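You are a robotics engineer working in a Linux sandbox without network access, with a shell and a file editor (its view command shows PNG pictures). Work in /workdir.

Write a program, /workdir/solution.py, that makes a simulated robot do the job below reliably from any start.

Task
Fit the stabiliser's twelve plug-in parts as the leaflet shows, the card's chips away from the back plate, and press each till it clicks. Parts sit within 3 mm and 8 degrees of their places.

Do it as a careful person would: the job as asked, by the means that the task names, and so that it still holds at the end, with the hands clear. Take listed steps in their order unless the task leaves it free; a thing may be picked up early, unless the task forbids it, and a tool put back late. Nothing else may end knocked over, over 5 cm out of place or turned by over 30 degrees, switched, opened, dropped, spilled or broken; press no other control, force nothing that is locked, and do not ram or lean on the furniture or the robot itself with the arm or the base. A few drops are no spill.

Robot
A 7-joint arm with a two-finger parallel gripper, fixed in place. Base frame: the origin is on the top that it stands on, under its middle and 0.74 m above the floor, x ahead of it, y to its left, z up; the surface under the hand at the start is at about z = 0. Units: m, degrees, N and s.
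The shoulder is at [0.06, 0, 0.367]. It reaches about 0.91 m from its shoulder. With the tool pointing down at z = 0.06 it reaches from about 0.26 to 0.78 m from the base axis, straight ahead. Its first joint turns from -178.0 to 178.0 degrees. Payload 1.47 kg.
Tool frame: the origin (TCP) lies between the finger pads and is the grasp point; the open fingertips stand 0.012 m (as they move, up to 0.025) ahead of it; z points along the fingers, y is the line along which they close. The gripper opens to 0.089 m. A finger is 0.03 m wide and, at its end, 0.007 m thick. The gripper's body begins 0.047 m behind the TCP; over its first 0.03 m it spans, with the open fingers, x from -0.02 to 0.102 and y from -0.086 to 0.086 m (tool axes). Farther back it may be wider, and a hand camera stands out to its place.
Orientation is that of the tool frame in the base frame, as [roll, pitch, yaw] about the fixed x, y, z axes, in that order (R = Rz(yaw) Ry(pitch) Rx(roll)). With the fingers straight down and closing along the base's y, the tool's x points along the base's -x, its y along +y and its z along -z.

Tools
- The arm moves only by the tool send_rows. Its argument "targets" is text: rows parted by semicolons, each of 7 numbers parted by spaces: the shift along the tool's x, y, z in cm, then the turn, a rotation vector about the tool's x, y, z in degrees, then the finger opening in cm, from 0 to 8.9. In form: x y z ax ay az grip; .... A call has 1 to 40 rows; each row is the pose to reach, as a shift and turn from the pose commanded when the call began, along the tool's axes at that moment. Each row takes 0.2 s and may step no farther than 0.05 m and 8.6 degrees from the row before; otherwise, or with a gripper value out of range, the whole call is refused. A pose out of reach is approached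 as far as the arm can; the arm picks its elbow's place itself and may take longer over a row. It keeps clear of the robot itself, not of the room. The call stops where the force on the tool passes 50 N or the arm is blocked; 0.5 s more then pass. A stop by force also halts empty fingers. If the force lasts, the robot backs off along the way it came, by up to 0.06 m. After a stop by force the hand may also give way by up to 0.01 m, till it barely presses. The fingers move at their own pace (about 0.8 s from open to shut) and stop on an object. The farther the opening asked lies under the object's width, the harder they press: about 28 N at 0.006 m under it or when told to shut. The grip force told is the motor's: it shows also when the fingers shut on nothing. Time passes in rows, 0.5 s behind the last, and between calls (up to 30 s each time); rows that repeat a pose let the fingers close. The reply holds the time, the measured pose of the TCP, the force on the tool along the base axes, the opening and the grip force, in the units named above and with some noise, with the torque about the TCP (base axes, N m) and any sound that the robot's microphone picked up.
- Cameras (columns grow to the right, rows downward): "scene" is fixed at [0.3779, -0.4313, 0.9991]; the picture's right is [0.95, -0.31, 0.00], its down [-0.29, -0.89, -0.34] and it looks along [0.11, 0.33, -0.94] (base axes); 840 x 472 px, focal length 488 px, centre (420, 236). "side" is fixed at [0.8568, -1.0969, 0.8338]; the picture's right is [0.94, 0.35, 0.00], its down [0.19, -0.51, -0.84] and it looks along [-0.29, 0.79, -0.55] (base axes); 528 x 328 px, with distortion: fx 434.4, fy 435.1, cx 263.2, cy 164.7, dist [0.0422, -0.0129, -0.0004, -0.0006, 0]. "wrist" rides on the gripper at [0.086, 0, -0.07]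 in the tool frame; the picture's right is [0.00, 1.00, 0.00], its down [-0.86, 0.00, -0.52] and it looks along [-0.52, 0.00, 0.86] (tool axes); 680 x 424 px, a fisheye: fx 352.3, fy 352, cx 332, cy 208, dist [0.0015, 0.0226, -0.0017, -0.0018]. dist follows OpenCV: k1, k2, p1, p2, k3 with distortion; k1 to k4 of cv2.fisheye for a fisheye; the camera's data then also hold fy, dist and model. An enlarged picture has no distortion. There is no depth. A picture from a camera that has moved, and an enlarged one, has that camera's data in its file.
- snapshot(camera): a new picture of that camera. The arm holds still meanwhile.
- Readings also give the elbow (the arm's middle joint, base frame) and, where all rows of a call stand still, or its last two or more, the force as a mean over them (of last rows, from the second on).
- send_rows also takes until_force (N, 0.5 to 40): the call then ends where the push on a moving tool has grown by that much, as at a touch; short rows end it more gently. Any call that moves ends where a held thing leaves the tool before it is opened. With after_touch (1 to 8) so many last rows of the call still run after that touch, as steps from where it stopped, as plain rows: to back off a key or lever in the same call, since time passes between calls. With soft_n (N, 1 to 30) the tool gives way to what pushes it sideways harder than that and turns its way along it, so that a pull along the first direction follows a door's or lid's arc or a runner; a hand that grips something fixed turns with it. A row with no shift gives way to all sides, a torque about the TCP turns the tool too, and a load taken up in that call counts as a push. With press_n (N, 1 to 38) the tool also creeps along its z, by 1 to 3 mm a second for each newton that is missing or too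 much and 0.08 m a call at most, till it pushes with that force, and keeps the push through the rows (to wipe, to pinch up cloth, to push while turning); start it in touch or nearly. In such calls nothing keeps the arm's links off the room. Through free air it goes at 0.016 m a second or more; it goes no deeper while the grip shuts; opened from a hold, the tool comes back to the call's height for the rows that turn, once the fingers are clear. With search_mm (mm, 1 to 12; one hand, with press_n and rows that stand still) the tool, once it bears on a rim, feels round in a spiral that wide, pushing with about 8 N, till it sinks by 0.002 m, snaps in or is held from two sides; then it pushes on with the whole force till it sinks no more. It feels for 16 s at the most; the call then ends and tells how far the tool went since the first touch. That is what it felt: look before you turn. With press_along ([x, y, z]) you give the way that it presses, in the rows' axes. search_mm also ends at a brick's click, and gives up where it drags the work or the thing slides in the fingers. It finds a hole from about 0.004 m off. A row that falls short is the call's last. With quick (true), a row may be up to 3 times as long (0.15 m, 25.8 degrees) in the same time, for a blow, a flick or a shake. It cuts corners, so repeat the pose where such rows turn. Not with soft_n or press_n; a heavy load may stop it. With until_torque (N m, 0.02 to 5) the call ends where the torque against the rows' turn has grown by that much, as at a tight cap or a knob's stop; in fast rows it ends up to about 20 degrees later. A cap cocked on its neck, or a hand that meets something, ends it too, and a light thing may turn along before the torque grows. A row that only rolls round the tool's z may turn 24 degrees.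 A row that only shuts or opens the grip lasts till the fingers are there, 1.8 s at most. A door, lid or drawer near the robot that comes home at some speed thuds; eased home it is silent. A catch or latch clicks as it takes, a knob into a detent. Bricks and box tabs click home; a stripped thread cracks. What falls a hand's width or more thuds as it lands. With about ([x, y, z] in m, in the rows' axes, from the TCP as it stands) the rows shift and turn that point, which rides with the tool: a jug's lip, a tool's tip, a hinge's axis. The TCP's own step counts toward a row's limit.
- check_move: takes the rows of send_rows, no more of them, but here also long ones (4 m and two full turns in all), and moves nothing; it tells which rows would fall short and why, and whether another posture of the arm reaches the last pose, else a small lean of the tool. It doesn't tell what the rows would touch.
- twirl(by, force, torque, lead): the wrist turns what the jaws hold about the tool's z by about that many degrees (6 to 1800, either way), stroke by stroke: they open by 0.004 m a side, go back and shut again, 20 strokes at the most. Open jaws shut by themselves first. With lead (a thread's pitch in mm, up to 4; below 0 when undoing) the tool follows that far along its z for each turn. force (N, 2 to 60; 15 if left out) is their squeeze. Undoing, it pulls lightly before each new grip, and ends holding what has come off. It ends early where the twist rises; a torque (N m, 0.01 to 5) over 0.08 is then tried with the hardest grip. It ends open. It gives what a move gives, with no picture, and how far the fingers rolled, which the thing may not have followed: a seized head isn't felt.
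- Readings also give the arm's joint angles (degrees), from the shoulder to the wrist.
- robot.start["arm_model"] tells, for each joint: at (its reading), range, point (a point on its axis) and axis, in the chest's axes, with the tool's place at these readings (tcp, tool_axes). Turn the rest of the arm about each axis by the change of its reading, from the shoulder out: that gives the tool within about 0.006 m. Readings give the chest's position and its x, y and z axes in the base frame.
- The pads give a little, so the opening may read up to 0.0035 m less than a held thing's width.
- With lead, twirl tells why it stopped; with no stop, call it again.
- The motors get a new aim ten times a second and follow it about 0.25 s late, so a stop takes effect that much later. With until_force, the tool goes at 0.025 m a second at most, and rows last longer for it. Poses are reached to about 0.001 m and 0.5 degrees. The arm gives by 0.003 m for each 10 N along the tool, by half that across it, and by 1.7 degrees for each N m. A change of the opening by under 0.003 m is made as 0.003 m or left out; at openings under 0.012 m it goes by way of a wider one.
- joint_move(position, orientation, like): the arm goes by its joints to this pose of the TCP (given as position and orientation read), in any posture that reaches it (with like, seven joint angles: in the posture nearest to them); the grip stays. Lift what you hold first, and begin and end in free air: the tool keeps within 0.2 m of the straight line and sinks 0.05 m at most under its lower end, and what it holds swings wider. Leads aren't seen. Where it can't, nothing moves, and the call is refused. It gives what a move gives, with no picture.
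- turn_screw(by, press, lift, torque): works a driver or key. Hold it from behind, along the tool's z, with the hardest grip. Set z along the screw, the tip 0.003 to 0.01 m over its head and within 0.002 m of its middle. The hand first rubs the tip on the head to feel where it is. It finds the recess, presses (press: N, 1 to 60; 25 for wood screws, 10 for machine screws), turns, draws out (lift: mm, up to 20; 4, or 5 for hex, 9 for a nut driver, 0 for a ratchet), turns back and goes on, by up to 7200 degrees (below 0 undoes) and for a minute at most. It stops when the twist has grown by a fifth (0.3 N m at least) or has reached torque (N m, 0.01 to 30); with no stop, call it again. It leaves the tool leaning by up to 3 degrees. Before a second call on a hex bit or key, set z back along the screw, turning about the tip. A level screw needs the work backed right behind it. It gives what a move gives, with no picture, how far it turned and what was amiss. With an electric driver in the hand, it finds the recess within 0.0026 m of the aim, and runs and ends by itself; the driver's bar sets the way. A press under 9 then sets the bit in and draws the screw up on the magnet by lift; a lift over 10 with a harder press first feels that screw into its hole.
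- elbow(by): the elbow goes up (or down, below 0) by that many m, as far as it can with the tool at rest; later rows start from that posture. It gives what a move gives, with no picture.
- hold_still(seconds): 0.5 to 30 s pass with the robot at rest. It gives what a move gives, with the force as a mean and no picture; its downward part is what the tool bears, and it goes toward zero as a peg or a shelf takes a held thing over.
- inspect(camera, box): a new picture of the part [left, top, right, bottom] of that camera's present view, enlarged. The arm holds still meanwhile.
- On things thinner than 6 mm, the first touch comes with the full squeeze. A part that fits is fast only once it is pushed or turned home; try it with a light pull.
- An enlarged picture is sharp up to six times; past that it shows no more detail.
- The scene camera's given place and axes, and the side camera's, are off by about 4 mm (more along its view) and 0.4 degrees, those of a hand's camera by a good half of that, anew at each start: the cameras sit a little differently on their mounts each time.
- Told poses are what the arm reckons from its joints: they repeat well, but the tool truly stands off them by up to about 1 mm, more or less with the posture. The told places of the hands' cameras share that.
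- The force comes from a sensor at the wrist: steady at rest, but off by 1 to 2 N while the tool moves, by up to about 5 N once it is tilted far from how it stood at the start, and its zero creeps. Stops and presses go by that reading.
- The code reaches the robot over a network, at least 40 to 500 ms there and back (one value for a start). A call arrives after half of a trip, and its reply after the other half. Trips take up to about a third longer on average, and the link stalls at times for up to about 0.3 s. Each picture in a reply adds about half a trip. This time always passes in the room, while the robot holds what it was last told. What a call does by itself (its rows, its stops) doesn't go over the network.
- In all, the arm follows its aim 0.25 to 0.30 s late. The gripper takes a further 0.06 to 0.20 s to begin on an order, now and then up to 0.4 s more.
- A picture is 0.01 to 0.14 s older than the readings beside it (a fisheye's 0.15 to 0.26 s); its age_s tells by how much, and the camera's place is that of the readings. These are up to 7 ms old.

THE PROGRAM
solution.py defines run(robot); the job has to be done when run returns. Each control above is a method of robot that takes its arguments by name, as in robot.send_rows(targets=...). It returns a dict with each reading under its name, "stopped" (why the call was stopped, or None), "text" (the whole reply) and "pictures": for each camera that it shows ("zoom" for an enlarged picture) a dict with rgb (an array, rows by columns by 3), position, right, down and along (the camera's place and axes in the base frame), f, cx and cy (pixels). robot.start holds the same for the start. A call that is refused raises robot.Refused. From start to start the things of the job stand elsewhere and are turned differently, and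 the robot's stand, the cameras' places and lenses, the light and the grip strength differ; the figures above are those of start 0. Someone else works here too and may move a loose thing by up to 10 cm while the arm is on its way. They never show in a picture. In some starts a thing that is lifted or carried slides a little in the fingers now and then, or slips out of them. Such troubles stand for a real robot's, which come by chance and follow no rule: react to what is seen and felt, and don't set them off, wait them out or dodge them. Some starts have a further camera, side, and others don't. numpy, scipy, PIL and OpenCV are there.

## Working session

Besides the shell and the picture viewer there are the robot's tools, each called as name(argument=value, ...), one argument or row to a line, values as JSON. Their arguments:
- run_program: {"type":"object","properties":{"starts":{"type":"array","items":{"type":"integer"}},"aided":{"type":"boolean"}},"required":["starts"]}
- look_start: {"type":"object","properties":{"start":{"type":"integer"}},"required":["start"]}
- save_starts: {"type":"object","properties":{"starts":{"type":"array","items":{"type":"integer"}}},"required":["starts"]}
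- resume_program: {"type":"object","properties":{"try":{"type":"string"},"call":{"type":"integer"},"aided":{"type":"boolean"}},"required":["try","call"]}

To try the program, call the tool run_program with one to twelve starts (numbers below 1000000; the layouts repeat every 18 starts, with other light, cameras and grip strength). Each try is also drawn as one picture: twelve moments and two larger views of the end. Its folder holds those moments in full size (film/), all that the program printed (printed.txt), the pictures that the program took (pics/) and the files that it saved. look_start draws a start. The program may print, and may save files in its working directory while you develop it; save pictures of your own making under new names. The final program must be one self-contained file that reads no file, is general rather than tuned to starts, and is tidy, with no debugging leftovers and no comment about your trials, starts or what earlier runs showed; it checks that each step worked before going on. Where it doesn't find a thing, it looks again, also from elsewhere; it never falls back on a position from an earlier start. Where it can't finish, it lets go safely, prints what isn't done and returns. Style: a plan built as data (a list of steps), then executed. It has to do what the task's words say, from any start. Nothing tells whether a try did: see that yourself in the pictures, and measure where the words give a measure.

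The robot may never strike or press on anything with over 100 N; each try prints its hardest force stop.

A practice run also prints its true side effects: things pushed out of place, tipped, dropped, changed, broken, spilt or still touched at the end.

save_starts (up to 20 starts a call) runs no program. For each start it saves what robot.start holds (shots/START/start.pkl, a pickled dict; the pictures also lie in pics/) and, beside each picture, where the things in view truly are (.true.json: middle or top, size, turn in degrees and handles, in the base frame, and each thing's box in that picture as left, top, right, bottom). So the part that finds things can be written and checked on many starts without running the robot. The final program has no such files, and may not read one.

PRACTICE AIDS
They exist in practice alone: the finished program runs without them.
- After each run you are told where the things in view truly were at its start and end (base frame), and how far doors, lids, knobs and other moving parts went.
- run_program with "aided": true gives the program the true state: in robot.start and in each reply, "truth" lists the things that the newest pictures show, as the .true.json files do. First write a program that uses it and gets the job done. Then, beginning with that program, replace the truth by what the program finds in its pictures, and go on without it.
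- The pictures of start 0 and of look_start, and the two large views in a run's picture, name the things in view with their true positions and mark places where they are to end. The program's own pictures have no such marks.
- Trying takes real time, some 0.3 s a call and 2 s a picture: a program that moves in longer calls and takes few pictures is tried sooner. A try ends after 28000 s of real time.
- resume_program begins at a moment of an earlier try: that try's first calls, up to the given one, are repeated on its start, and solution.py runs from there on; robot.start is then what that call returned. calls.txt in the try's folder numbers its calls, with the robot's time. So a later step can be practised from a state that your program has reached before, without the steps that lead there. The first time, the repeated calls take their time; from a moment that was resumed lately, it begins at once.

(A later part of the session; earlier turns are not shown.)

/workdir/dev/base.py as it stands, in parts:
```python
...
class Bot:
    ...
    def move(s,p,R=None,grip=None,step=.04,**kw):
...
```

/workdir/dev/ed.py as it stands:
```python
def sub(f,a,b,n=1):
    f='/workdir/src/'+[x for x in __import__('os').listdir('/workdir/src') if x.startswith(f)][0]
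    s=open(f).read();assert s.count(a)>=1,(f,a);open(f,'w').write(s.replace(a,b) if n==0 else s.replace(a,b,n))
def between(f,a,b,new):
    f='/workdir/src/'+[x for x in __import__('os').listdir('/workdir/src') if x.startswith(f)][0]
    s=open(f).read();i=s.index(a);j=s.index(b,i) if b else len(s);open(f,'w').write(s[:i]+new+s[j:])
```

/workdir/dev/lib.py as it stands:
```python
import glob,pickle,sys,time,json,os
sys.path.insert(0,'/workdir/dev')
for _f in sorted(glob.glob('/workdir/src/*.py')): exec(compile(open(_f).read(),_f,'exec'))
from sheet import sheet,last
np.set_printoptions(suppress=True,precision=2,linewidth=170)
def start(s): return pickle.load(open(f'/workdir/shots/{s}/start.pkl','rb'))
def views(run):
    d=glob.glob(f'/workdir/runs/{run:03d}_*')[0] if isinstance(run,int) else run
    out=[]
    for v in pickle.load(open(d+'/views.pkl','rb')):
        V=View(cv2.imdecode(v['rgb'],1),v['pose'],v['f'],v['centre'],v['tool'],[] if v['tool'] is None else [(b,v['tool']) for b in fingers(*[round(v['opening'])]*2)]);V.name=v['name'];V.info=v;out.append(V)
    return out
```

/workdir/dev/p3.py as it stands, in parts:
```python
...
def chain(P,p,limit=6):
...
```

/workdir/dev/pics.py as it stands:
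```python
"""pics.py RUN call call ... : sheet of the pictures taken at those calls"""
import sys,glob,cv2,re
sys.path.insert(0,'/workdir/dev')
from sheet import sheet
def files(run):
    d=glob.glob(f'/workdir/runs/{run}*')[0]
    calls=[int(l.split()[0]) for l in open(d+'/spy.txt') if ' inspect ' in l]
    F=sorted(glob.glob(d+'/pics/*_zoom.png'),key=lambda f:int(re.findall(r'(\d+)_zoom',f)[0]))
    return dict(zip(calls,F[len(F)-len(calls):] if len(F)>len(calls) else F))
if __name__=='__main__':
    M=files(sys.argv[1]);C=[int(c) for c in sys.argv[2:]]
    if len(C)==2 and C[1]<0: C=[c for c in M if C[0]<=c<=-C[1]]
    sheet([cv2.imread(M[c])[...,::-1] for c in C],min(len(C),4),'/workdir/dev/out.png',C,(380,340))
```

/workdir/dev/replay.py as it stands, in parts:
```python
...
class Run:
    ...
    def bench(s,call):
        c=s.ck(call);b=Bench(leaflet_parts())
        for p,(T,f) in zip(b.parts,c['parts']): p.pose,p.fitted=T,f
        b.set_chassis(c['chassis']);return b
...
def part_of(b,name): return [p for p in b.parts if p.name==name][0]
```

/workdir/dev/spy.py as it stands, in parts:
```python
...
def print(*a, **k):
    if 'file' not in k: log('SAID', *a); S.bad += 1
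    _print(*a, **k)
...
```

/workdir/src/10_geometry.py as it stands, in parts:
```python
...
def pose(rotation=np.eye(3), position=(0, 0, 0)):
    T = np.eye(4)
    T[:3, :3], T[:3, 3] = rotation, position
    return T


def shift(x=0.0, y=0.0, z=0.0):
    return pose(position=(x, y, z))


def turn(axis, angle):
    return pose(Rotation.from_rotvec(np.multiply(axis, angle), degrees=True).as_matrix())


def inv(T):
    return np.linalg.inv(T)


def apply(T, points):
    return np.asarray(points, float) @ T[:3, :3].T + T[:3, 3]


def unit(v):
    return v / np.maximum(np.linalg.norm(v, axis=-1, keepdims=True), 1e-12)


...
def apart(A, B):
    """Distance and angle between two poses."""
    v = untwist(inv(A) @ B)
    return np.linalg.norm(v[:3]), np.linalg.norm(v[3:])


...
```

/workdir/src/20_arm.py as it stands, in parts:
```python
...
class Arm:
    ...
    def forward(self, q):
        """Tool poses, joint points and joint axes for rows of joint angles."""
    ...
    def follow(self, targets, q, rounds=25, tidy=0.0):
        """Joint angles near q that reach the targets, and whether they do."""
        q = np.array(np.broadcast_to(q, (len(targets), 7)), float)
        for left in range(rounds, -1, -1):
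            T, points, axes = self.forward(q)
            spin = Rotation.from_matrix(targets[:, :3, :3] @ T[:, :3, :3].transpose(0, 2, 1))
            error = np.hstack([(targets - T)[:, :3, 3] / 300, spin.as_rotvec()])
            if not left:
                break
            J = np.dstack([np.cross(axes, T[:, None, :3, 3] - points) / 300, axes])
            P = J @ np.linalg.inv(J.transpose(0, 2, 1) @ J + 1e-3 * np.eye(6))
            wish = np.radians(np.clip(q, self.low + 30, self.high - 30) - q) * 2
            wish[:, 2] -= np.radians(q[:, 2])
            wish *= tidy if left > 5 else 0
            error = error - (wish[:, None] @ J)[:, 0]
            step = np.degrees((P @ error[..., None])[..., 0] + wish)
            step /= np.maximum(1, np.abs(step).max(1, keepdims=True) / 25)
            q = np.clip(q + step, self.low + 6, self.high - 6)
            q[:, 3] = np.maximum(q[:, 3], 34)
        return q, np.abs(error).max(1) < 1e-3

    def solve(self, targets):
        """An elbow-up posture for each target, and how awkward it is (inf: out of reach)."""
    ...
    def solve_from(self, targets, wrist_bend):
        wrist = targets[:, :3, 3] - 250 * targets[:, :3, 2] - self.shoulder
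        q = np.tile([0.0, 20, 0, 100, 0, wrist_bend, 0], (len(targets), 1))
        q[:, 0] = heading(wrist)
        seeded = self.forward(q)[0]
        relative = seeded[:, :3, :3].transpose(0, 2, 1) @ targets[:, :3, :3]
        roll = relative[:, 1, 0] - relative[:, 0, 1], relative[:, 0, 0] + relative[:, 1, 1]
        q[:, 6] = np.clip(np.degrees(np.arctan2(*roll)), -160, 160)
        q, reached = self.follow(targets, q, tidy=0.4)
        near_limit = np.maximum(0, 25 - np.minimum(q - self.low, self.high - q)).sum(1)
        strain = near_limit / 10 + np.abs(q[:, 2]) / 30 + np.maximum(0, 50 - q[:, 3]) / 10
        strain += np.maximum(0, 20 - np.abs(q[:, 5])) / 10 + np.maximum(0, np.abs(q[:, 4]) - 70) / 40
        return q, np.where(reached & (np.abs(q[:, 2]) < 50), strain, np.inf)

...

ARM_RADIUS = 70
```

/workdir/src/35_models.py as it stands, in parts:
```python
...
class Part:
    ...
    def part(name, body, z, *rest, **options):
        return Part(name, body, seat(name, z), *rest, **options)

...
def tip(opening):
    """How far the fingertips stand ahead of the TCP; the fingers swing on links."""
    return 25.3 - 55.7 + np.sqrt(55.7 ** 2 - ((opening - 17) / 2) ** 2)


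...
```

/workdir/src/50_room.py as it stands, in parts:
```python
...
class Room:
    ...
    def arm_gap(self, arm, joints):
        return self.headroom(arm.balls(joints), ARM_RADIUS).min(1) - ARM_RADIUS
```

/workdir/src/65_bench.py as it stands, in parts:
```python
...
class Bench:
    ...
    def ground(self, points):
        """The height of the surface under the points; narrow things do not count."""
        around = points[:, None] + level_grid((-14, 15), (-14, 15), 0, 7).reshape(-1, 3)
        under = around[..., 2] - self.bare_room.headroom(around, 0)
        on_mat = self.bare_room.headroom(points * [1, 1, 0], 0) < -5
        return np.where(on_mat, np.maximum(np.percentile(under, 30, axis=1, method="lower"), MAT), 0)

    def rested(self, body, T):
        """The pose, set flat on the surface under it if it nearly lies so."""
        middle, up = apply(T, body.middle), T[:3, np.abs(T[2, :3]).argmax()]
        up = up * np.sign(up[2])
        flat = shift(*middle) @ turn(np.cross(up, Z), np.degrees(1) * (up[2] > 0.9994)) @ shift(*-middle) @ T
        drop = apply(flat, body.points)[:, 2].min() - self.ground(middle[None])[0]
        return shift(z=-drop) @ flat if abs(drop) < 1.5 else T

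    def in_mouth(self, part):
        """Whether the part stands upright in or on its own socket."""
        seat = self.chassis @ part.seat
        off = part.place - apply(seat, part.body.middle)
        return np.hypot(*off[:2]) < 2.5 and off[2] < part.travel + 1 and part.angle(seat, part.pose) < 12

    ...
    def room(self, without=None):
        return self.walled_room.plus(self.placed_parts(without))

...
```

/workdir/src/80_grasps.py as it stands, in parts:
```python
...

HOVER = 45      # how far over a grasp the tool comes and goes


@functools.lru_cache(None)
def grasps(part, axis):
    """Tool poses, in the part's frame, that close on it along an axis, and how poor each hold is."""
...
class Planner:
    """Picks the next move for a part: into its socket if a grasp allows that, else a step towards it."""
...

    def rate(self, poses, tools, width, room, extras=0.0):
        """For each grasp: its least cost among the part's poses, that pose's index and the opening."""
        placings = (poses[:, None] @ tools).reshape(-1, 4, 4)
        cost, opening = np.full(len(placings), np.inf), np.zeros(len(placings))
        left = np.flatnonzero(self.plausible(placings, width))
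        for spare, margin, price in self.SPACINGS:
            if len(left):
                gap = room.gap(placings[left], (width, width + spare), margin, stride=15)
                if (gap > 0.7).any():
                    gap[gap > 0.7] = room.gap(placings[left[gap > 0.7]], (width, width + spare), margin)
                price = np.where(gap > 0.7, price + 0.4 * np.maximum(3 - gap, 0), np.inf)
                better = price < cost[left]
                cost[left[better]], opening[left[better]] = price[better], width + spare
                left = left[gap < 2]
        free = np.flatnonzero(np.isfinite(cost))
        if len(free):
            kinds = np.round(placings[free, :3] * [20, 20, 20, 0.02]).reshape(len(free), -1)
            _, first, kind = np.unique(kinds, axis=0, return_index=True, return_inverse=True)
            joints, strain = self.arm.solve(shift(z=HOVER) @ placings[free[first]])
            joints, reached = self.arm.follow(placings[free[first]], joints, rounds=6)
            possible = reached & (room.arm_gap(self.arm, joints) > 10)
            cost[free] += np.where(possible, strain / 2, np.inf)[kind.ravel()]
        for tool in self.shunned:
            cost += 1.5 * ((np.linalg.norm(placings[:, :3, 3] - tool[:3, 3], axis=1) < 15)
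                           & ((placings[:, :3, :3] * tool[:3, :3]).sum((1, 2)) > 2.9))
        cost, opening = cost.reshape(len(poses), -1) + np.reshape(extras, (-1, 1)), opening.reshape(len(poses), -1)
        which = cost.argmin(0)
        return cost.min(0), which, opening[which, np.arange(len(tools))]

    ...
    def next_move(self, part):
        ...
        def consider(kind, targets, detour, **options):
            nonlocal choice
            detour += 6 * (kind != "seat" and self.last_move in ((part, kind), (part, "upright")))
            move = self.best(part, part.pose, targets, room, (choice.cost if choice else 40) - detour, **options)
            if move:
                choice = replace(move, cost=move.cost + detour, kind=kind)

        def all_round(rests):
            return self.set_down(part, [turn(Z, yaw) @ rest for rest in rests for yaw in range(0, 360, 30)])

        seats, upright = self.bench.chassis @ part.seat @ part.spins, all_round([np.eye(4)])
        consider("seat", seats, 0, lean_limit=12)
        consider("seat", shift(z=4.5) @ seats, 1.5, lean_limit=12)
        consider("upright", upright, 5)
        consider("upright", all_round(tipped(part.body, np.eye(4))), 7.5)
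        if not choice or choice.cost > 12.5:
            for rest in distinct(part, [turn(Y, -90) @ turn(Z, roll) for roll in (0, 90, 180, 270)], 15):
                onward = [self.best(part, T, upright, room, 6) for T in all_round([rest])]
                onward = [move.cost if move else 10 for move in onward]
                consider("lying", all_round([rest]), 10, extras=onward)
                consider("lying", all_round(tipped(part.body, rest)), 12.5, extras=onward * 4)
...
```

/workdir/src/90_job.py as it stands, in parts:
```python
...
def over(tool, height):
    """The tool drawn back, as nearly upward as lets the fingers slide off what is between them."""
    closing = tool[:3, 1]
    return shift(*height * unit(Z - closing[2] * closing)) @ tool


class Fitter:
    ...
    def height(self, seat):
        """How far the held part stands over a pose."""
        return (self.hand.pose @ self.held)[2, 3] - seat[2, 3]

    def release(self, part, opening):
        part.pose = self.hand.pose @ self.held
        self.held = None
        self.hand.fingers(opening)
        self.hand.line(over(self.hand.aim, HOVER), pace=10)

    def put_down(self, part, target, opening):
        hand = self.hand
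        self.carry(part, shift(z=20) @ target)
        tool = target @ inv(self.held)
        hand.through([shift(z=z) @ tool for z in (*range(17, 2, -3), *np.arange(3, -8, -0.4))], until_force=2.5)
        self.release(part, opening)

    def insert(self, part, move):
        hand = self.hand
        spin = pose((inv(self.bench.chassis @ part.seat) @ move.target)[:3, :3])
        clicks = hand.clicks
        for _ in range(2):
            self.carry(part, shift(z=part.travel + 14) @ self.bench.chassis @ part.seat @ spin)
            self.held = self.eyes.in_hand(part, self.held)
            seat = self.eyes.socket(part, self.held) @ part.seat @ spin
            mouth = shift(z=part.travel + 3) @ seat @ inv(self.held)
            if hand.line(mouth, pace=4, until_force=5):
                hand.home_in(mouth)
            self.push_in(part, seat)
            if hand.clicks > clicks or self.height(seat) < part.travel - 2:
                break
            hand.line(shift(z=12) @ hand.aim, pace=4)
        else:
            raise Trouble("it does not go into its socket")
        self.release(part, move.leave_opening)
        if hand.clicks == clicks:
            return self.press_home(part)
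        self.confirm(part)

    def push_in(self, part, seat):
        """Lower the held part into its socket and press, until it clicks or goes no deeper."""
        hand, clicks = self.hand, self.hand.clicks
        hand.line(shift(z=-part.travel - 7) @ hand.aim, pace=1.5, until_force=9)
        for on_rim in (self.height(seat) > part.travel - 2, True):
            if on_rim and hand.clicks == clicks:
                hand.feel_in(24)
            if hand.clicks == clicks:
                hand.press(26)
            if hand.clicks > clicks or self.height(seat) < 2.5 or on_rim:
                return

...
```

```bash
cd /workdir/dev; cat > /tmp/e1.py <<'E'
from ed import *
sub('80','''            kinds = np.round(placings[free, :3] * [20, 20, 20, 0.02]).reshape(len(free), -1)
            _, first, kind = np.unique(kinds, axis=0, return_index=True, return_inverse=True)
            joints, strain = self.arm.solve(shift(z=HOVER) @ placings[free[first]])
            joints, reached = self.arm.follow(placings[free[first]], joints, rounds=6)
            possible = reached & (room.arm_gap(self.arm, joints) > 10)
            cost[free] += np.where(possible, strain / 2, np.inf)[kind.ravel()]
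''','''            cost[free] += self.strain(placings[free], room) / 2
''')
sub('80','''    def rate(self, poses''','''    def strain(self, tools, room):
        """How awkward it is for the arm to come down to each pose (inf: impossible); like ones count as one."""
        arm, hovers = self.arm, shift(z=HOVER) @ tools
        stretch = np.maximum(np.maximum(arm.stretch(tools), arm.stretch(hovers)), 0.9)
        kinds = np.c_[(tools[:, :3] * [20, 20, 20, 0.02]).reshape(len(tools), -1), 400 * stretch].round()
        _, first, kind = np.unique(kinds, axis=0, return_index=True, return_inverse=True)
        above, strain = arm.solve(hovers[first])
        joints, reached = arm.follow(tools[first], above, rounds=6)
        bent = np.minimum(above[:, 3], joints[:, 3]) > LEAST_ELBOW + 2
        return np.where(reached & bent & (room.arm_gap(arm, joints) > 10), strain, np.inf)[kind.ravel()]

    def rate(self, poses''')
sub('20','q[:, 3] = np.maximum(q[:, 3], 34)','q[:, 3] = np.maximum(q[:, 3], LEAST_ELBOW)')
sub('20','''

ARM_RADIUS = 70
''','')
sub('20','''the arm

''','''the arm

ARM_RADIUS = 70
LEAST_ELBOW = 34    # the elbow is kept bent at least that far

''')
E
python3 /tmp/e1.py; cat > /tmp/a.py <<'E'
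from replay import *
R=Run('028_start25');a=R.arm()
np.set_printoptions(suppress=True,precision=1)
print(a.points,a.axes,a.at,a.tool)
print(apply(inv(a.tool),a.points))
for e in (10,20,30,34,36,40,50,60,70):
    T,p,_=a.forward(np.array([0,40,0,e,0,60,0.]));print(e,np.linalg.norm(p[0,5]-a.shoulder),np.linalg.norm(p[0,4]-a.shoulder),np.linalg.norm(p[0,6]-a.shoulder))
print(a.low,a.high)
E
cp /tmp/a.py a1.py; python3 a1.py
```

```text
[[ 60.   -0.2 367. ]
 [ 60.   -0.2 367. ]
 [ 96.2 232.2 541.8]
 [142.  212.6 558.3]
 [408.4 -15.2 580. ]
 [408.4 -15.2 580. ]
 [457.2 -73.4 483. ]] [[ 0.   0.   1. ]
 [ 1.  -0.2  0. ]
 [ 0.1  0.8  0.6]
 [ 0.5  0.5 -0.7]
 [ 0.6 -0.8 -0.1]
 [ 0.8  0.6 -0. ]
 [-0.  -0.  -1. ]] [-98.8 -53.4  66.9 125.3  47.8  85.  129.9] [[ -1.   -0.   -0.  457.1]
 [ -0.    1.   -0.  -73.4]
 [  0.   -0.   -1.  333.2]
 [  0.    0.    0.    1. ]]
[[ 397.    73.7  -33.6]
 [ 397.    73.7  -33.6]
 [ 360.6  306.1 -208.4]
 [ 314.8  286.4 -225. ]
 [  48.8   58.2 -246.8]
 [  48.8   58.2 -246.8]
 [  -0.    -0.  -149.8]]
10 644.7641327279468 644.764132727947 755.0942701816463
20 648.6420126640439 648.6420126640439 754.6023438177735
30 647.617035547035 647.617035547035 748.6275132231066
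34 645.8347480545765 645.8347480545765 744.7123676772965
36 644.6504052969688 644.6504052969688 742.4303814510495
40 641.6971631497008 641.6971631497008 737.221557810702
50 630.9284000020897 630.9284000020897 720.483903084644
60 615.3945257885769 615.3945257885769 698.5619369023005
70 595.2166236879721 595.2166236879721 671.651702704928
[-175. -116. -175.   -3. -175.  -95. -175.] [175. 118. 175. 181. 175. 178. 175.]Traceback (most recent call last):
  File "/tmp/e1.py", line 1, in <module>
    from ed import *
ModuleNotFoundError: No module named 'ed'
```

```bash
cd /workdir/dev; cat p3.py; (time timeout 500 python3 -u p3.py 1 12) 2>&1 | tail -20
```

```text
"""random planner coverage: p3.py seed count"""
from replay import *
CH=[(539,-83,-45),(539,-154,-45),(390,322,0),(440,272,0),(490,272,0),(510,-272,180),(482,239,-135),(490,222,0),(440,322,0),(490,322,0)]
arm=Run('024_start24').arm()
def chain(P,p,limit=6):
    seq=[];P.last_move=None
    for k in range(limit):
        t=time.time()
        try: m=P.next_move(p)
        except Trouble: seq.append('NONE');break
        seq.append('%s%.1f(%.0fs)'%(m.kind[:2],m.cost,time.time()-t));T=m.target
        if m.kind=='seat': break
        # falls back to the nearest flat rest
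        k=np.abs(T[2,:3]).argmax();up=T[:3,k]*np.sign(T[2,k]);c=np.cross(up,Z);mid=apply(T,p.body.middle)
        if np.linalg.norm(c)>1e-6: T=shift(*mid)@turn(unit(c),np.degrees(np.arccos(up[2])))@shift(*-mid)@T
        p.pose=shift(z=-apply(T,p.body.points)[:,2].min())@T
    return seq
def case(seed):
    r=np.random.default_rng(seed);x,y,a=CH[r.integers(len(CH))];b=Bench(leaflet_parts());b.set_chassis(shift(x,y)@turn(Z,a))
    i=r.choice([0,1,2,5,7,8,9,10,11]);p=b.parts[i]
    for q in b.parts[:i]: q.pose=b.chassis@q.seat;q.fitted=True
    for q in b.parts[i+1:]:
        if q.nests: q.pose=b.chassis@q.nests[q.name=='front fuse']
    room=b.room()
    while True:
        rest=[turn(Y,-90),turn(Y,-90)@turn(Z,90),np.eye(4),turn(X,180)][r.choice(4,p=[.4,.4,.1,.1]) if i not in(5,9) else r.choice([2,2,2,3 if i==9 else 2,0 if i==9 else 2])]
        if p.name=='heat sink' and abs(rest[2,0])>.9: continue
        T=turn(Z,r.uniform(0,360))@rest;c=np.array([r.uniform(-300,300),r.uniform(-195,158),0])
        T=b.chassis@shift(*c-apply(T,p.body.middle)*[1,1,0])@T;pts=apply(T,cloud(p.body,2));pts[:,2]=0
        h=-room.headroom(pts,2)
        mid=apply(T,p.body.middle);g=b.ground(mid[None])[0]
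        if h.max()>g+.5 or np.hypot(*mid[:2])>850 or np.hypot(*mid[:2])<270: continue
        p.pose=shift(z=g-apply(T,p.body.points)[:,2].min())@T;return b,p,(x,y,a)
if __name__=='__main__':
  for seed in (range(int(sys.argv[1]),int(sys.argv[1])+int(sys.argv[2])) if sys.argv[1]!='s' else map(int,sys.argv[2:])):
    b,p,ch=case(seed);head=f"{seed} {ch} {p.name} {apply(inv(b.chassis),p.place).round()} r={np.hypot(p.place[0]-60,p.place[1]):.0f} up={p.pose[2,:3].round()}"
    print(head,*chain(Planner(arm,b),p),flush=True)
1 (490, 272, 0) green link block [269. -85.  22.] r=724 up=[ 0.  0. -1.] ly15.2(9s) up6.8(1s) se0.2(1s)
2 (440, 322, 0) black relay [-245.   17.   22.] r=365 up=[1. 0. 0.] up6.3(2s) se0.2(1s)
3 (440, 322, 0) blue relay [-204.   64.   25.] r=424 up=[ 0. -1.  0.] up7.0(2s) se0.2(0s)
4 (490, 222, 0) pilot lamp [-251.   19.   19.] r=300 up=[ 0. -1.  0.] ly13.6(3s) up8.1(0s) se1.0(1s)
5 (482, 239, -135) heat sink [-129. -176.   13.] r=598 up=[0. 0. 1.] se1.0(1s)
6 (490, 272, 0) green link block [ 210. -192.   11.] r=645 up=[1. 0. 0.] up7.1(1s) se0.2(0s)
7 (490, 322, 0) grey link block [-165.  -89.   22.] r=353 up=[0. 0. 1.] se0.3(1s)
8 (490, 222, 0) black relay [173. 112.  30.] r=689 up=[ 0.  0. -1.] ly15.0(8s) up6.3(0s) se0.2(0s)
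9 (490, 272, 0) heat sink [130. 128.  16.] r=688 up=[ 0. -1.  0.] ly16.9(6s) up10.4(0s) se1.0(0s)
10 (490, 222, 0) pilot lamp [205. -45.  19.] r=659 up=[1. 0. 0.] up10.9(1s) se1.0(1s)
11 (539, -154, -45) orange relay [ 7. 39. 54.] r=528 up=[ 0. -1.  0.] up6.3(1s) se0.2(0s)
12 (482, 239, -135) black relay [-192.  -71.   30.] r=662 up=[ 0.  0. -1.] ly12.4(10s) up6.2(1s) se0.2(1s)

real	0m55.294s
user	0m51.033s
sys	0m4.425s
```

```bash
cd /workdir/dev; cat > e1.py <<'E'
from ed import *
sub('80','''            kinds = np.round(placings[free, :3] * [20, 20, 20, 0.02]).reshape(len(free), -1)
            _, first, kind = np.unique(kinds, axis=0, return_index=True, return_inverse=True)
            joints, strain = self.arm.solve(shift(z=HOVER) @ placings[free[first]])
            joints, reached = self.arm.follow(placings[free[first]], joints, rounds=6)
            possible = reached & (room.arm_gap(self.arm, joints) > 10)
            cost[free] += np.where(possible, strain / 2, np.inf)[kind.ravel()]
''','''            cost[free] += self.strain(placings[free], room) / 2
''')
sub('80','''    def rate(self, poses''','''    def strain(self, tools, room):
        """How awkward it is for the arm to come down to each pose (inf: impossible)."""
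        arm, hovers = self.arm, shift(z=HOVER) @ tools
        kinds = np.round(tools[:, :3] * [20, 20, 20, 0.02]).reshape(len(tools), -1)
        _, first, kind = np.unique(kinds, axis=0, return_index=True, return_inverse=True)
        kind, above = kind.ravel(), arm.solve(hovers[first])[0]
        below, reached = arm.follow(tools[first], above, rounds=6)
        strain = np.where(reached & (room.arm_gap(arm, below) > 10), arm.strain(above), np.inf)[kind]
        stretched = np.flatnonzero(np.minimum(above, below)[kind, 3] < 75)
        if len(stretched):  # near the end of its reach, one pose cannot stand for those like it
            above, up = arm.follow(hovers[stretched], above[kind[stretched]], rounds=6)
            below, down = arm.follow(tools[stretched], below[kind[stretched]], rounds=6)
            possible = up & down & (np.minimum(above, below)[:, 3] > LEAST_ELBOW + 4)
            strain[stretched] = np.where(possible & (room.arm_gap(arm, below) > 10), arm.strain(above), np.inf)
        return strain

    def rate(self, poses''')
sub('20','q[:, 3] = np.maximum(q[:, 3], 34)','q[:, 3] = np.maximum(q[:, 3], LEAST_ELBOW)')
sub('20','''

ARM_RADIUS = 70
''','')
sub('20','''the arm

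''','''the arm

ARM_RADIUS = 70
LEAST_ELBOW = 34    # the elbow is kept bent at least that far

''')
sub('20','''        near_limit = np.maximum(0, 25 - np.minimum(q - self.low, self.high - q)).sum(1)
''','''        return q, np.where(reached, self.strain(q), np.inf)

    def strain(self, q):
        """How awkward postures are (inf: the elbow is not up)."""
        near_limit = np.maximum(0, 25 - np.minimum(q - self.low, self.high - q)).sum(1)
''')
sub('20','return q, np.where(reached & (np.abs(q[:, 2]) < 50), strain, np.inf)','return np.where(np.abs(q[:, 2]) < 50, strain, np.inf)')
sub('80','''        kind, above = kind.ravel(), arm.solve(hovers[first])[0]
''','''        kind, (above, strain) = kind.ravel(), arm.solve(hovers[first])
''')
sub('80','(room.arm_gap(arm, below) > 10), arm.strain(above), np.inf)[kind]','(room.arm_gap(arm, below) > 10), strain, np.inf)[kind]')
E
python3 e1.py; (time timeout 500 python3 -u p3.py 1 12) 2>&1 | tail -20; cat > a1.py <<'E'
from p3 import *
np.set_printoptions(suppress=True,precision=1)
R=Run('028_start25');b=R.bench(272);p=part_of(b,'front fuse');P=Planner(R.arm(),b)
print(p.place)
m=P.next_move(p);print(m.kind,m.cost,P.arm.solve(np.array([over(p.pose@m.spin@m.grasp,HOVER),p.pose@m.spin@m.grasp,m.target@m.grasp])))
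print(chain(P,p))
E
python3 a1.py; grep -n "FRONT FUSE" -A12 ../runs/028_start25/log.txt | head -40
```

```text
1 (490, 272, 0) green link block [269. -85.  22.] r=724 up=[ 0.  0. -1.] ly15.2(8s) up6.8(1s) se0.2(0s)
2 (440, 322, 0) black relay [-245.   17.   22.] r=365 up=[1. 0. 0.] up6.3(2s) se0.2(1s)
3 (440, 322, 0) blue relay [-204.   64.   25.] r=424 up=[ 0. -1.  0.] up7.0(2s) se0.2(1s)
4 (490, 222, 0) pilot lamp [-251.   19.   19.] r=300 up=[ 0. -1.  0.] ly13.6(3s) up8.1(0s) se1.0(1s)
5 (482, 239, -135) heat sink [-129. -176.   13.] r=598 up=[0. 0. 1.] se1.0(2s)
6 (490, 272, 0) green link block [ 210. -192.   11.] r=645 up=[1. 0. 0.] up7.1(1s) se0.2(1s)
7 (490, 322, 0) grey link block [-165.  -89.   22.] r=353 up=[0. 0. 1.] se0.3(1s)
8 (490, 222, 0) black relay [173. 112.  30.] r=689 up=[ 0.  0. -1.] ly15.0(12s) up6.3(1s) se0.2(1s)
9 (490, 272, 0) heat sink [130. 128.  16.] r=688 up=[ 0. -1.  0.] ly16.9(9s) up10.4(1s) se1.0(1s)
10 (490, 222, 0) pilot lamp [205. -45.  19.] r=659 up=[1. 0. 0.] up10.9(1s) se1.0(1s)
11 (539, -154, -45) orange relay [ 7. 39. 54.] r=528 up=[ 0. -1.  0.] up6.3(2s) se0.2(1s)
12 (482, 239, -135) black relay [-192.  -71.   30.] r=662 up=[ 0.  0. -1.] ly12.4(11s) up6.2(1s) se0.2(1s)

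real	1m3.762s
user	0m59.124s
sys	0m4.805s
[639.5 441.1  22.8]
seat 8.754942517396323 (array([[ 37.1,  71.4,   0. ,  43.1,   0.2,  65. ,  -8.4],
       [ 37.1,  77.6,   0. ,  39.2,   0.2,  62.8,  -8.4],
       [ 38.9,  36.6,   0. , 113.6,   0.1,  29.8,  -6. ]]), array([0.7, 1.1, 0. ]))
['se8.8(3s)']
73: 270 FRONT FUSE real 217
74- 276  study True ['0.70/0.99/0.84', '0.84/1.03/0.70'] at [-255.1  -32.7   22.6] up [ 0  0 10] truth-est [ 0.4 -0.3  0.6]
75- 276  move seat cost 9.0 w 10.2 16 10 lean 0 0 tip [-12.   0.   0.]
76- 276 SAID front fuse: the arm does not reach there
77: 278 FRONT FUSE real 224
78- 284  study True ['0.84/1.02/0.68', '0.74/1.04/0.68'] at [-254.9  -32.8   22.9] up [ 0  0 10] truth-est [ 0.6 -0.2  0.2]
79- 284  move upright cost 9.6 w 10.2 16 16 lean 0 0 tip [-8.  0.  0.]
80- 284 SAID front fuse: the arm does not reach there
81- 294  survey; missing []
82: 294 FRONT FUSE real 236
83- 301  study True ['0.81/1.11/0.81', '0.68/0.97/0.59'] at [-254.9  -32.3   22.9] up [ 0  0 10] truth-est [0.3 0.1 0.2]
84- 301  move seat cost 10.3 w 10.2 16 10 lean 0 0 tip [-12.   0.   0.]
85- 301 SAID front fuse: the arm does not reach there
86- 312  survey; missing []
87: 312 FRONT FUSE real 249
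88- 320  study True ['0.81/1.10/0.80', '0.69/0.99/0.60'] at [-254.8  -32.6   22.9] up [ 0  0 10] truth-est [ 0.6 -0.   0.2]
89- 320  move upright cost 11.1 w 10.2 16 16 lean 0 0 tip [-8.  0.  0.]
90- 320 SAID front fuse: the arm does not reach there
91- 321 dev limit
92- 321 END real 257
```

```bash
cd /workdir; dev/show.sh 026 028 | grep -E "==|fuse:"; grep -n "REAR FUSE" -A26 runs/028_start20/log.txt | cut -c1-170
```

```text
== 026_start22
215 rear fuse: SE4.0 snap p
244 front fuse: SE4.8 snap
== 026_start25
== 026_start42
== 026_start52
284 rear fuse: SE4.0 snap
312 front fuse: SE5.2 snap p
== 028_start20
205 rear fuse: SE4.3 snap
235 front fuse: SE4.5 snap
== 028_start21
214 rear fuse: SE5.5 <231 the fingers did not close on it> SE7.8 p p snap <261 it slipped out of the fingers> survey tip p p
287 front fuse: SE4.4 snap
== 028_start25
229 rear fuse: SE4.1 p p tip snap p
270 front fuse: SE9.0 <276 the arm does not reach there> UP9.6 <284 the arm does not reach there> survey SE10.3 <301 the arm does not reach there> survey UP11.1 <320 the arm does not reach there> !!  321 dev limit
== 028_start42
229 rear fuse: SE4.1 snap p
264 front fuse: UP10.2 SE3.7 snap
57: 205 REAR FUSE real 181
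58- 211  study True ['0.70/0.99/0.86', '0.78/1.07/0.58'] at [-184.7  -31.1   22.9] up [ 0  0 10] truth-est [ 0.1  0.9 -0.3]
59- 211  move seat cost 4.3 w 37.8 16 16 lean 0 0 tip [ 0. -0.  1.]
60- 215  glance 0.64 [-0.3 -0.3 -0. ]
61- 222  picked 38.0 28N
62- 226  in hand [-0.5  0.   1.6] truth-est [0.6 1.  1.7]
63- 227  socket [-0.5  0.3 -0.6 -0.  -0.  -0. ]
64- 231    *  F=[-0.9, -1.1, 7.7] w=38.0/27.7 snap  
65- 231  release; off seat [-0.   0.8 -1.1] [-0.9 -1.1  7.7]
66- 235  seated True 0.64 [-0.6  0.8 -1.3 -0.  -0.1 -0.1] truth-est [-0.2  1.2  0. ]
67- 235 FRONT FUSE real 202
68- 242  study True ['0.75/1.04/0.78', '0.76/1.06/0.62'] at [-254.6  -31.1   22.9] up [ 0  0 10] truth-est [-0.1  1.1 -0.4]
69- 242  move seat cost 4.5 w 37.8 16 16 lean 0 0 tip [-0.  0.  1.]
70- 245  glance 0.66 [ 0.1  0.9 -0.1]
71- 252  picked 38.0 27N
72- 257  in hand [-0.1  0.1 -0.1] truth-est [0.6 1.2 0.2]
73- 258  socket [-0.7 -0.3 -0.6 -0.  -0.  -0.1]
74- 260    *  F=[-0.2, 0.2, 0.3] w=38.0/27.6 snap stopped in row 10: the force on the tool changed by as much as was asked 
75- 260  release; off seat [0.1 0.1 0.1] [-0.2  0.2  0.3]
76- 264  seated True 0.68 [-0.5  1.  -1.6 -0.  -0.3  0.2] truth-est [-0.3  1.1 -0. ]
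77- 264 FUSE COVER real 222
78- 271  study True ['0.96/1.15/0.87', '0.95/1.14/0.87'] at [-221.9  -89.2   22.5] up [ 0  0 10] truth-est [-0.   1.1 -0.1]
79- 271  move seat cost 2.5 w 54 16 16 lean -10 -10 tip [ 4.1  0.  11.8]
80- 274  glance 0.62 [ 0.3  0.4 -0.1]
81- 281  picked 54.5 27N
82- 285  in hand [ 0.1 -0.2  0.1] truth-est [ 0.1 -0.6 -0.4]
83- 286  socket [-0.1 -0.  -0.4  0.  -0.  -0.1]
```

```bash
cd /workdir; grep -n "REAR FUSE" -A42 runs/028_start21/log.txt | cut -c1-190 | sed -n 1,48p; grep -n "REAR FUSE" -A16 runs/028_start25/log.txt | cut -c1-190
```

```text
57: 214 REAR FUSE real 195
58- 221  study True ['0.69/0.98/0.63', '0.69/0.99/0.56'] at [-254.4  -31.7   22.9] up [ 0  0 10] truth-est [-0.1  0.5 -0.2]
59- 221  move seat cost 5.5 w 10.2 16 16 lean 0 0 tip [0. 0. 0.]
60- 225  glance 0.70 [-0.  0. -0.]
61- 231 SAID rear fuse: the fingers did not close on it
62: 233 REAR FUSE real 207
63- 240  study True ['0.67/0.96/0.61', '0.67/0.97/0.55'] at [-253.6  -33.    22.9] up [ 0  0 10] truth-est [ 0.2  0.7 -0.2]
64- 240  move seat cost 7.8 w 10.2 16 16 lean 0 0 tip [ 4. -0.  0.]
65- 244  glance 0.69 [ 0.5  0.1 -0. ]
66- 249  picked 9.5 28N
67- 253  in hand [-0. -0. -0.] truth-est [-0.7  0.9  0.1]
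68- 254  socket [-0.1  0.2 -0.3  0.  -0.  -0. ]
69- 259    *  F=[-2.0, -3.6, 28.5] w=9.2/27.7   
70- 260    *  F=[2.3, 1.3, -0.9] w=9.2/27.7   
71- 261    *  F=[0.4, -0.4, 1.3] w=0.0/22.8 snap stopped in row 8: the held thing left the tool [0.0002, -0.0022, 0.0014]
72- 261 SAID rear fuse: it slipped out of the fingers
73: 263 REAR FUSE real 231
74- 271  survey; missing []
75- 277  study True ['0.81/1.10/0.03', '0.80/1.10/-0.03'] at [-71.2 -46.3  36.1] up [ 0  1 10] truth-est [ 0.7  0.1 -0.3]
76- 277  press home
77- 282    *  F=[-4.4, -4.0, 38.1] w=0.0/21.7   
78- 283    *  F=[-0.2, -0.1, 0.8] w=0.0/23.0   
79- 287  seated True 0.69 [ 0.2  0.9 -0.7  0.1  0.4 -0.1] truth-est [1.1 0.7 0.2]
80- 287 FRONT FUSE real 249
81- 293  study True ['0.83/1.09/0.81', '0.79/1.07/0.58'] at [-185.1  -31.6   22.9] up [ 0  0 10] truth-est [ 0.6  0.4 -0.2]
82- 293  move seat cost 4.4 w 37.8 16 16 lean 0 0 tip [ 0.  0. -1.]
83- 296  glance 0.71 [ 0.  -0.9 -0.1]
84- 303  picked 38.0 28N
85- 306  in hand [-0.2  0.  -0.2] truth-est [ 0.9  1.  -0.5]
86- 307  socket [-0.2  0.2 -0.4  0.  -0.  -0. ]
87- 309    *  F=[0.1, -0.7, 0.4] w=38.0/27.5 snap stopped in row 10: the force on the tool changed by as much as was asked 
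88- 309  release; off seat [ 0.5 -0.3  0.4] [ 0.1 -0.7  0.4]
89- 313  seated True 0.75 [-0.   0.7 -1.2 -0.  -0.8  0.4] truth-est [1.1 0.6 0.1]
90- 313 FUSE COVER real 265
91- 321  study True ['0.95/1.14/0.91', '0.95/1.14/0.91'] at [-209.1 -136.9   22.5] up [ 0  0 10] truth-est [0.6 0.7 0. ]
92- 321  move seat cost 3.1 w 54 16 16 lean 5 5 tip [-0.2  0.  13.5]
93- 321 SAID fuse cover: the arm does not reach there
94- 323 FUSE COVER real 275
95- 330  study True ['0.98/0.99/1.00', '0.92/1.10/0.85'] at [-208.8 -136.8   22.5] up [ 0  0 10] truth-est [0.4 0.6 0. ]
96- 330  move seat cost 3.0 w 54 16 16 lean -10 -10 tip [-0.5 -0.   8.5]
97- 330 SAID fuse cover: the arm does not reach there
98- 341  survey; missing []
99- 341 FUSE COVER real 290
100- 349  study True ['0.94/1.13/0.88', '0.83/1.02/0.88'] at [-209.  -136.9   22.5] up [ 0  0 10] truth-est [0.6 0.6 0. ]
101- 349  move seat cost 3.2 w 54 16 16 lean -10 -10 tip [ 8.4 -0.   9.9]
102- 351  swing False [  8.  -7.  32. 176. -26.  14. -50.] -> [  8.  -7.  32. 176. -26.  14. -50.]
103- 353  glance 0.68 [-0.6  0.9  0. ]
104- 358  picked 54.4 28N
59: 229 REAR FUSE real 191
60- 235  study True ['0.81/1.07/0.81', '0.87/1.06/0.69'] at [-185.2  -32.7   22. ] up [ 0  0 10] truth-est [-0.  -0.9  1.1]
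61- 235  move seat cost 4.1 w 37.8 16 16 lean 0 0 tip [-0.  0.  1.]
62- 242  glance 0.71 [-0.1 -0.   0. ]
63- 247  picked 38.0 28N
64- 254  in hand [ 0. -0.  0.] truth-est [0.2 0.3 1.7]
65- 255  socket [-0.3 -0.4 -0.4 -0.  -0.  -0. ]
66- 258    *  F=[-0.1, -0.9, 28.1] w=38.0/27.8   
67- 259    *  F=[2.4, 1.6, 0.0] w=38.0/28.1   
68- 259  release; off seat [-0.7 -0.2 -0.4] [2.4 1.6 0. ]
69- 261  press home
70- 265    *  F=[-3.5, -4.2, 38.1] w=0.0/21.8 snap  
71- 266    *  F=[1.5, 0.5, 2.9] w=0.0/22.4   
72- 270  seated True 0.70 [-1.2 -0.2 -0.6 -0.   0.5  0.1] truth-est [0.6 1.1 0.4]
73- 270 FRONT FUSE real 217
74- 276  study True ['0.70/0.99/0.84', '0.84/1.03/0.70'] at [-255.1  -32.7   22.6] up [ 0  0 10] truth-est [ 0.4 -0.3  0.6]
75- 276  move seat cost 9.0 w 10.2 16 10 lean 0 0 tip [-12.   0.   0.]
```

```bash
cd /workdir/dev; cat > e1.py <<'E'
from ed import *
sub('80','consider("seat", shift(z=4.5) @ seats, 1.5, lean_limit=12)','consider("seat", shift(z=SHORT) @ seats, 2.5, lean_limit=12)')
sub('80','''HOVER = 45      # how far over a grasp the tool comes and goes
''','''HOVER = 45      # how far over a grasp the tool comes and goes
SHORT = 5       # how far over its seat a part may be let go, to be pressed home with the fingertips
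''')
sub('90','''        clicks = hand.clicks
        for _ in range(2):''','''        clicks, short = hand.clicks, move.target[2, 3] - (self.bench.chassis @ part.seat)[2, 3]
        for _ in range(2):''')
sub('90','self.push_in(part, seat)\n','self.push_in(part, seat, max(short, 2.5))\n')
sub('90','def push_in(self, part, seat):','def push_in(self, part, seat, near_enough):')
sub('90','self.height(seat) < 2.5 or on_rim','self.height(seat) < near_enough or on_rim')
sub('90','''        self.release(part, opening)

    def insert''','''        self.release(part, opening)
        part.pose = self.bench.fallen(part.body, part.pose)

    def insert''')
between('65','    def rested(','    def in_mouth','''    def fallen(self, body, T):
        """The pose into which a body drops: flat on the surface under it."""
        points, up = apply(T, body.points), T[:3, np.abs(T[2, :3]).argmax()]
        foot, up = points[points[:, 2].argmin()], up * np.sign(up[2])
        tip_back = turn(unit(np.cross(up, Z)), np.degrees(np.arccos(min(up[2], 1))))
        T = shift(*foot) @ tip_back @ shift(*-foot) @ T
        return shift(z=self.ground(apply(T, body.middle)[None])[0] - apply(T, body.points)[:, 2].min()) @ T

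    def rested(self, body, T):
        """The pose, set flat on the surface under it if it nearly lies so."""
        flat = self.fallen(body, T)
        off = apply(flat, body.middle) - apply(T, body.middle)
        return shift(*-off[:2]) @ flat if abs(off[2]) < 1.5 and apart(T, flat)[1] < 2 else T

''')
E
python3 e1.py; cat > a1.py <<'E'
from p3 import *
np.set_printoptions(suppress=True,precision=1)
for run,call,name in (('028_start21',216,'rear fuse'),('028_start21',323,'fuse cover'),('028_start25',272,'front fuse'),('028_start42',266,'front fuse'),('028_start20',207,'rear fuse')):
    R=Run(run);b=R.bench(call);p=part_of(b,name);P=Planner(R.arm(),b)
    if 'fuse'==name[-4:]:
        p.pose=min((b.chassis@n for n in p.nests),key=lambda T:np.linalg.norm(T[:3,3]-p.place))
    m=P.next_move(p);print(name,p.place,m.kind,m.cost,m.width,apply(m.grasp,[0,0,tip(m.width)]),P.arm.solve(np.array([over(p.pose@m.spin@m.grasp,HOVER),p.pose@m.spin@m.grasp,m.target@m.grasp])))
E
python3 a1.py
```

```text
rear fuse [184.7 239.2  23.2] seat 6.380336323342706 10.2 [0. 0. 0.] (array([[ 62.5,  -0.6,   0. , 169.2,   0.4,  11.3,  62.1],
       [ 62.2,  13.9,   0.4, 167. ,   0.9,  -1. ,  61.7],
       [ 36.1,  19.3,  -0. , 146.5,  -0.3,  14.3,  36.4]]), array([2.2, 3. , 0.6]))
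fuse cover [231.2 134.6  23.1] seat 2.9119943534313752 54 [-0.3 -0.   9.5] (array([[ 39.2,  -4.8,  -1.1, 174.2, -38. ,  16. , -40.6],
       [ 30.7,  13.4,   0.1, 165.3, -78. ,  10.1,  -7. ],
       [ 37.4,  22.7,  -0.8, 141.4, -20. ,  23.3, -34.5]]), array([2.3, 2.1, 0. ]))
front fuse [639.9 441.6  22.8] seat 8.59625647252834 10.2 [16. -0. -1.] (array([[ 37.1,  70.9,   0. ,  44. ,   0. ,  65.1,  -7.8],
       [ 37.1,  77. ,   0. ,  40.2,   0. ,  62.8,  -7.8],
       [ 38.8,  36.2,   0. , 114.5,   0.1,  29.3,  -6.1]]), array([0.6, 1. , 0. ]))
front fuse [ 763.8 -238.9   22.5] seat 14.190588324820663 10.2 [ 8.1  0.  -0.3] (array([[-19.5,  72.2,   0. ,  42.7,   2. ,  60.5, -20.5],
       [-19.5,  78.7,   0. ,  38.1,   2. ,  58.6, -20.6],
       [-21.9,  37.3,   0.3, 113.8,   4.2,  24.4, -25.5]]), array([0.7, 1.2, 0. ]))
rear fuse [204.8 288.2  23.3] seat 5.067827396396314 37.8 [-0.  0.  1.] (array([[ 63.3,   6.5,  -0. , 158.8,  -0. ,  14.8, -26.9],
       [ 63.3,  17.8,  -0. , 157.1,  -0. ,   5.2, -26.9],
       [ 46.7,  18.8,  -0. , 147.4,  -0.1,  13.9, 136.6]]), array([0.8, 1.6, 0.6]))
```

```bash
cd /workdir/dev; sed -i 's/LEAST_ELBOW + 4/LEAST_ELBOW + 1.5/' ../src/80_grasps.py; cat >> a1.py <<'E'
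for ax in (0,1):
  t,c=grasps(p,ax);tp=t@[0,0,tip(p.widths[ax]),1]
  k=(t[:,2,2]<-.999)&(np.abs(tp[:,:2]).max(1)<.1)&(tp[:,2]>-4)
  print(ax,sorted(set((round(z,1),round(x,2)) for z,x in zip(tp[k,2],c[k]))))
E
python3 a1.py; sed -n 1,60p ../src/32_solids.py
```

```text
rear fuse [184.7 239.2  23.2] seat 6.380336323342706 10.2 [0. 0. 0.] (array([[ 62.5,  -0.6,   0. , 169.2,   0.4,  11.3,  62.1],
       [ 62.2,  13.9,   0.4, 167. ,   0.9,  -1. ,  61.7],
       [ 36.1,  19.3,  -0. , 146.5,  -0.3,  14.3,  36.4]]), array([2.2, 3. , 0.6]))
fuse cover [231.2 134.6  23.1] seat 2.9119943534313752 54 [-0.3 -0.   9.5] (array([[ 39.2,  -4.8,  -1.1, 174.2, -38. ,  16. , -40.6],
       [ 30.7,  13.4,   0.1, 165.3, -78. ,  10.1,  -7. ],
       [ 37.4,  22.7,  -0.8, 141.4, -20. ,  23.3, -34.5]]), array([2.3, 2.1, 0. ]))
front fuse [639.9 441.6  22.8] seat 8.59625647252834 10.2 [16. -0. -1.] (array([[ 37.1,  70.9,   0. ,  44. ,   0. ,  65.1,  -7.8],
       [ 37.1,  77. ,   0. ,  40.2,   0. ,  62.8,  -7.8],
       [ 38.8,  36.2,   0. , 114.5,   0.1,  29.3,  -6.1]]), array([0.6, 1. , 0. ]))
front fuse [ 763.8 -238.9   22.5] seat 14.190588324820663 10.2 [ 8.1  0.  -0.3] (array([[-19.5,  72.2,   0. ,  42.7,   2. ,  60.5, -20.5],
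       [-19.5,  78.7,   0. ,  38.1,   2. ,  58.6, -20.6],
       [-21.9,  37.3,   0.3, 113.8,   4.2,  24.4, -25.5]]), array([0.7, 1.2, 0. ]))
rear fuse [204.8 288.2  23.3] seat 5.067827396396314 37.8 [-0.  0.  1.] (array([[ 63.3,   6.5,  -0. , 158.8,  -0. ,  14.8, -26.9],
       [ 63.3,  17.8,  -0. , 157.1,  -0. ,   5.2, -26.9],
       [ 46.7,  18.8,  -0. , 147.4,  -0.1,  13.9, 136.6]]), array([0.8, 1.6, 0.6]))
0 [(np.float64(-3.0), np.float64(0.78)), (np.float64(-2.0), np.float64(1.16)), (np.float64(-1.0), np.float64(1.16)), (np.float64(-1.0), np.float64(1.68)), (np.float64(0.0), np.float64(1.68)), (np.float64(1.0), np.float64(2.07)), (np.float64(2.0), np.float64(5.88))]
1 [(np.float64(-3.0), np.float64(0.63)), (np.float64(-2.0), np.float64(1.31)), (np.float64(-1.0), np.float64(1.31)), (np.float64(-1.0), np.float64(1.96)), (np.float64(0.0), np.float64(1.96))]

# --------------------------------------------------------------------------- solids


class Solid:
    """A convex solid of one colour."""

    def __init__(self, points, colour):
        self.points, self.colour = np.array(points, float), colour
        hull = ConvexHull(self.points)
        same = np.abs(hull.equations[:, None] - hull.equations).max(-1) < 1e-4
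        first, face = np.unique(same.argmax(1), return_inverse=True)
        self.planes = hull.equations[first]
        edges = sorted((*sorted(np.delete(hull.simplices[i], k)), *sorted((face[i], face[j])))
                       for i, around in enumerate(hull.neighbors) for k, j in enumerate(around)
                       if face[i] < face[j])
        self.edges = self.points[np.array(edges)[:, :2]]
        self.flanks = self.planes[np.array(edges)[:, 2:], :3]

    def depth(self, points):
        return -(points @ self.planes[:, :3].T + self.planes[:, 3]).max(-1)

    def moved(self, T):
        twin = object.__new__(Solid)
        twin.points, twin.colour = apply(T, self.points), self.colour
        twin.planes = self.planes @ inv(T)
        twin.edges, twin.flanks = apply(T, self.edges), self.flanks @ T[:3, :3].T
        return twin


def block(x, y, z, colour, bevel=0.0):
    """A box between the given limits; a single number is a width centred on zero."""
    limits = np.array([(-v / 2, v / 2) if np.isscalar(v) else v for v in (x, y, z)], float)
    signs = np.array(list(itertools.product((-1, 1), repeat=3)))
    middle, half = limits.mean(1), np.ptp(limits, axis=1) / 2
    insets = bevel * (1 - np.eye(3)) if bevel else np.zeros((1, 3))
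    return Solid(np.vstack([middle + signs * (half - inset) for inset in insets]), colour)


def turned(profile, colour, sides=32):
    """A round solid about z from (radius, height) pairs."""
    angles = np.arange(sides) * 2 * np.pi / sides
    return Solid([(r * np.cos(a), r * np.sin(a), z) for r, z in profile for a in angles], colour)


def placed(solids, x=0.0, y=0.0, z=0.0):
    return [solid.moved(shift(x, y, z)) for solid in solids]


class Body:
    """Solids that move together, with marks: lines that show on their faces."""

    def __init__(self, solids, marks=()):
        self.solids, self.marks = list(solids), list(marks)
        self.colours = np.array([s.colour for s in solids])
        self.planes = np.vstack([s.planes for s in solids])
        self.first_plane = np.cumsum([0] + [len(s.planes) for s in solids[:-1]])
        self.edges = np.vstack([s.edges for s in solids])
        self.flanks = np.vstack([s.flanks for s in solids])
        self.points = np.vstack([s.points for s in solids])
```

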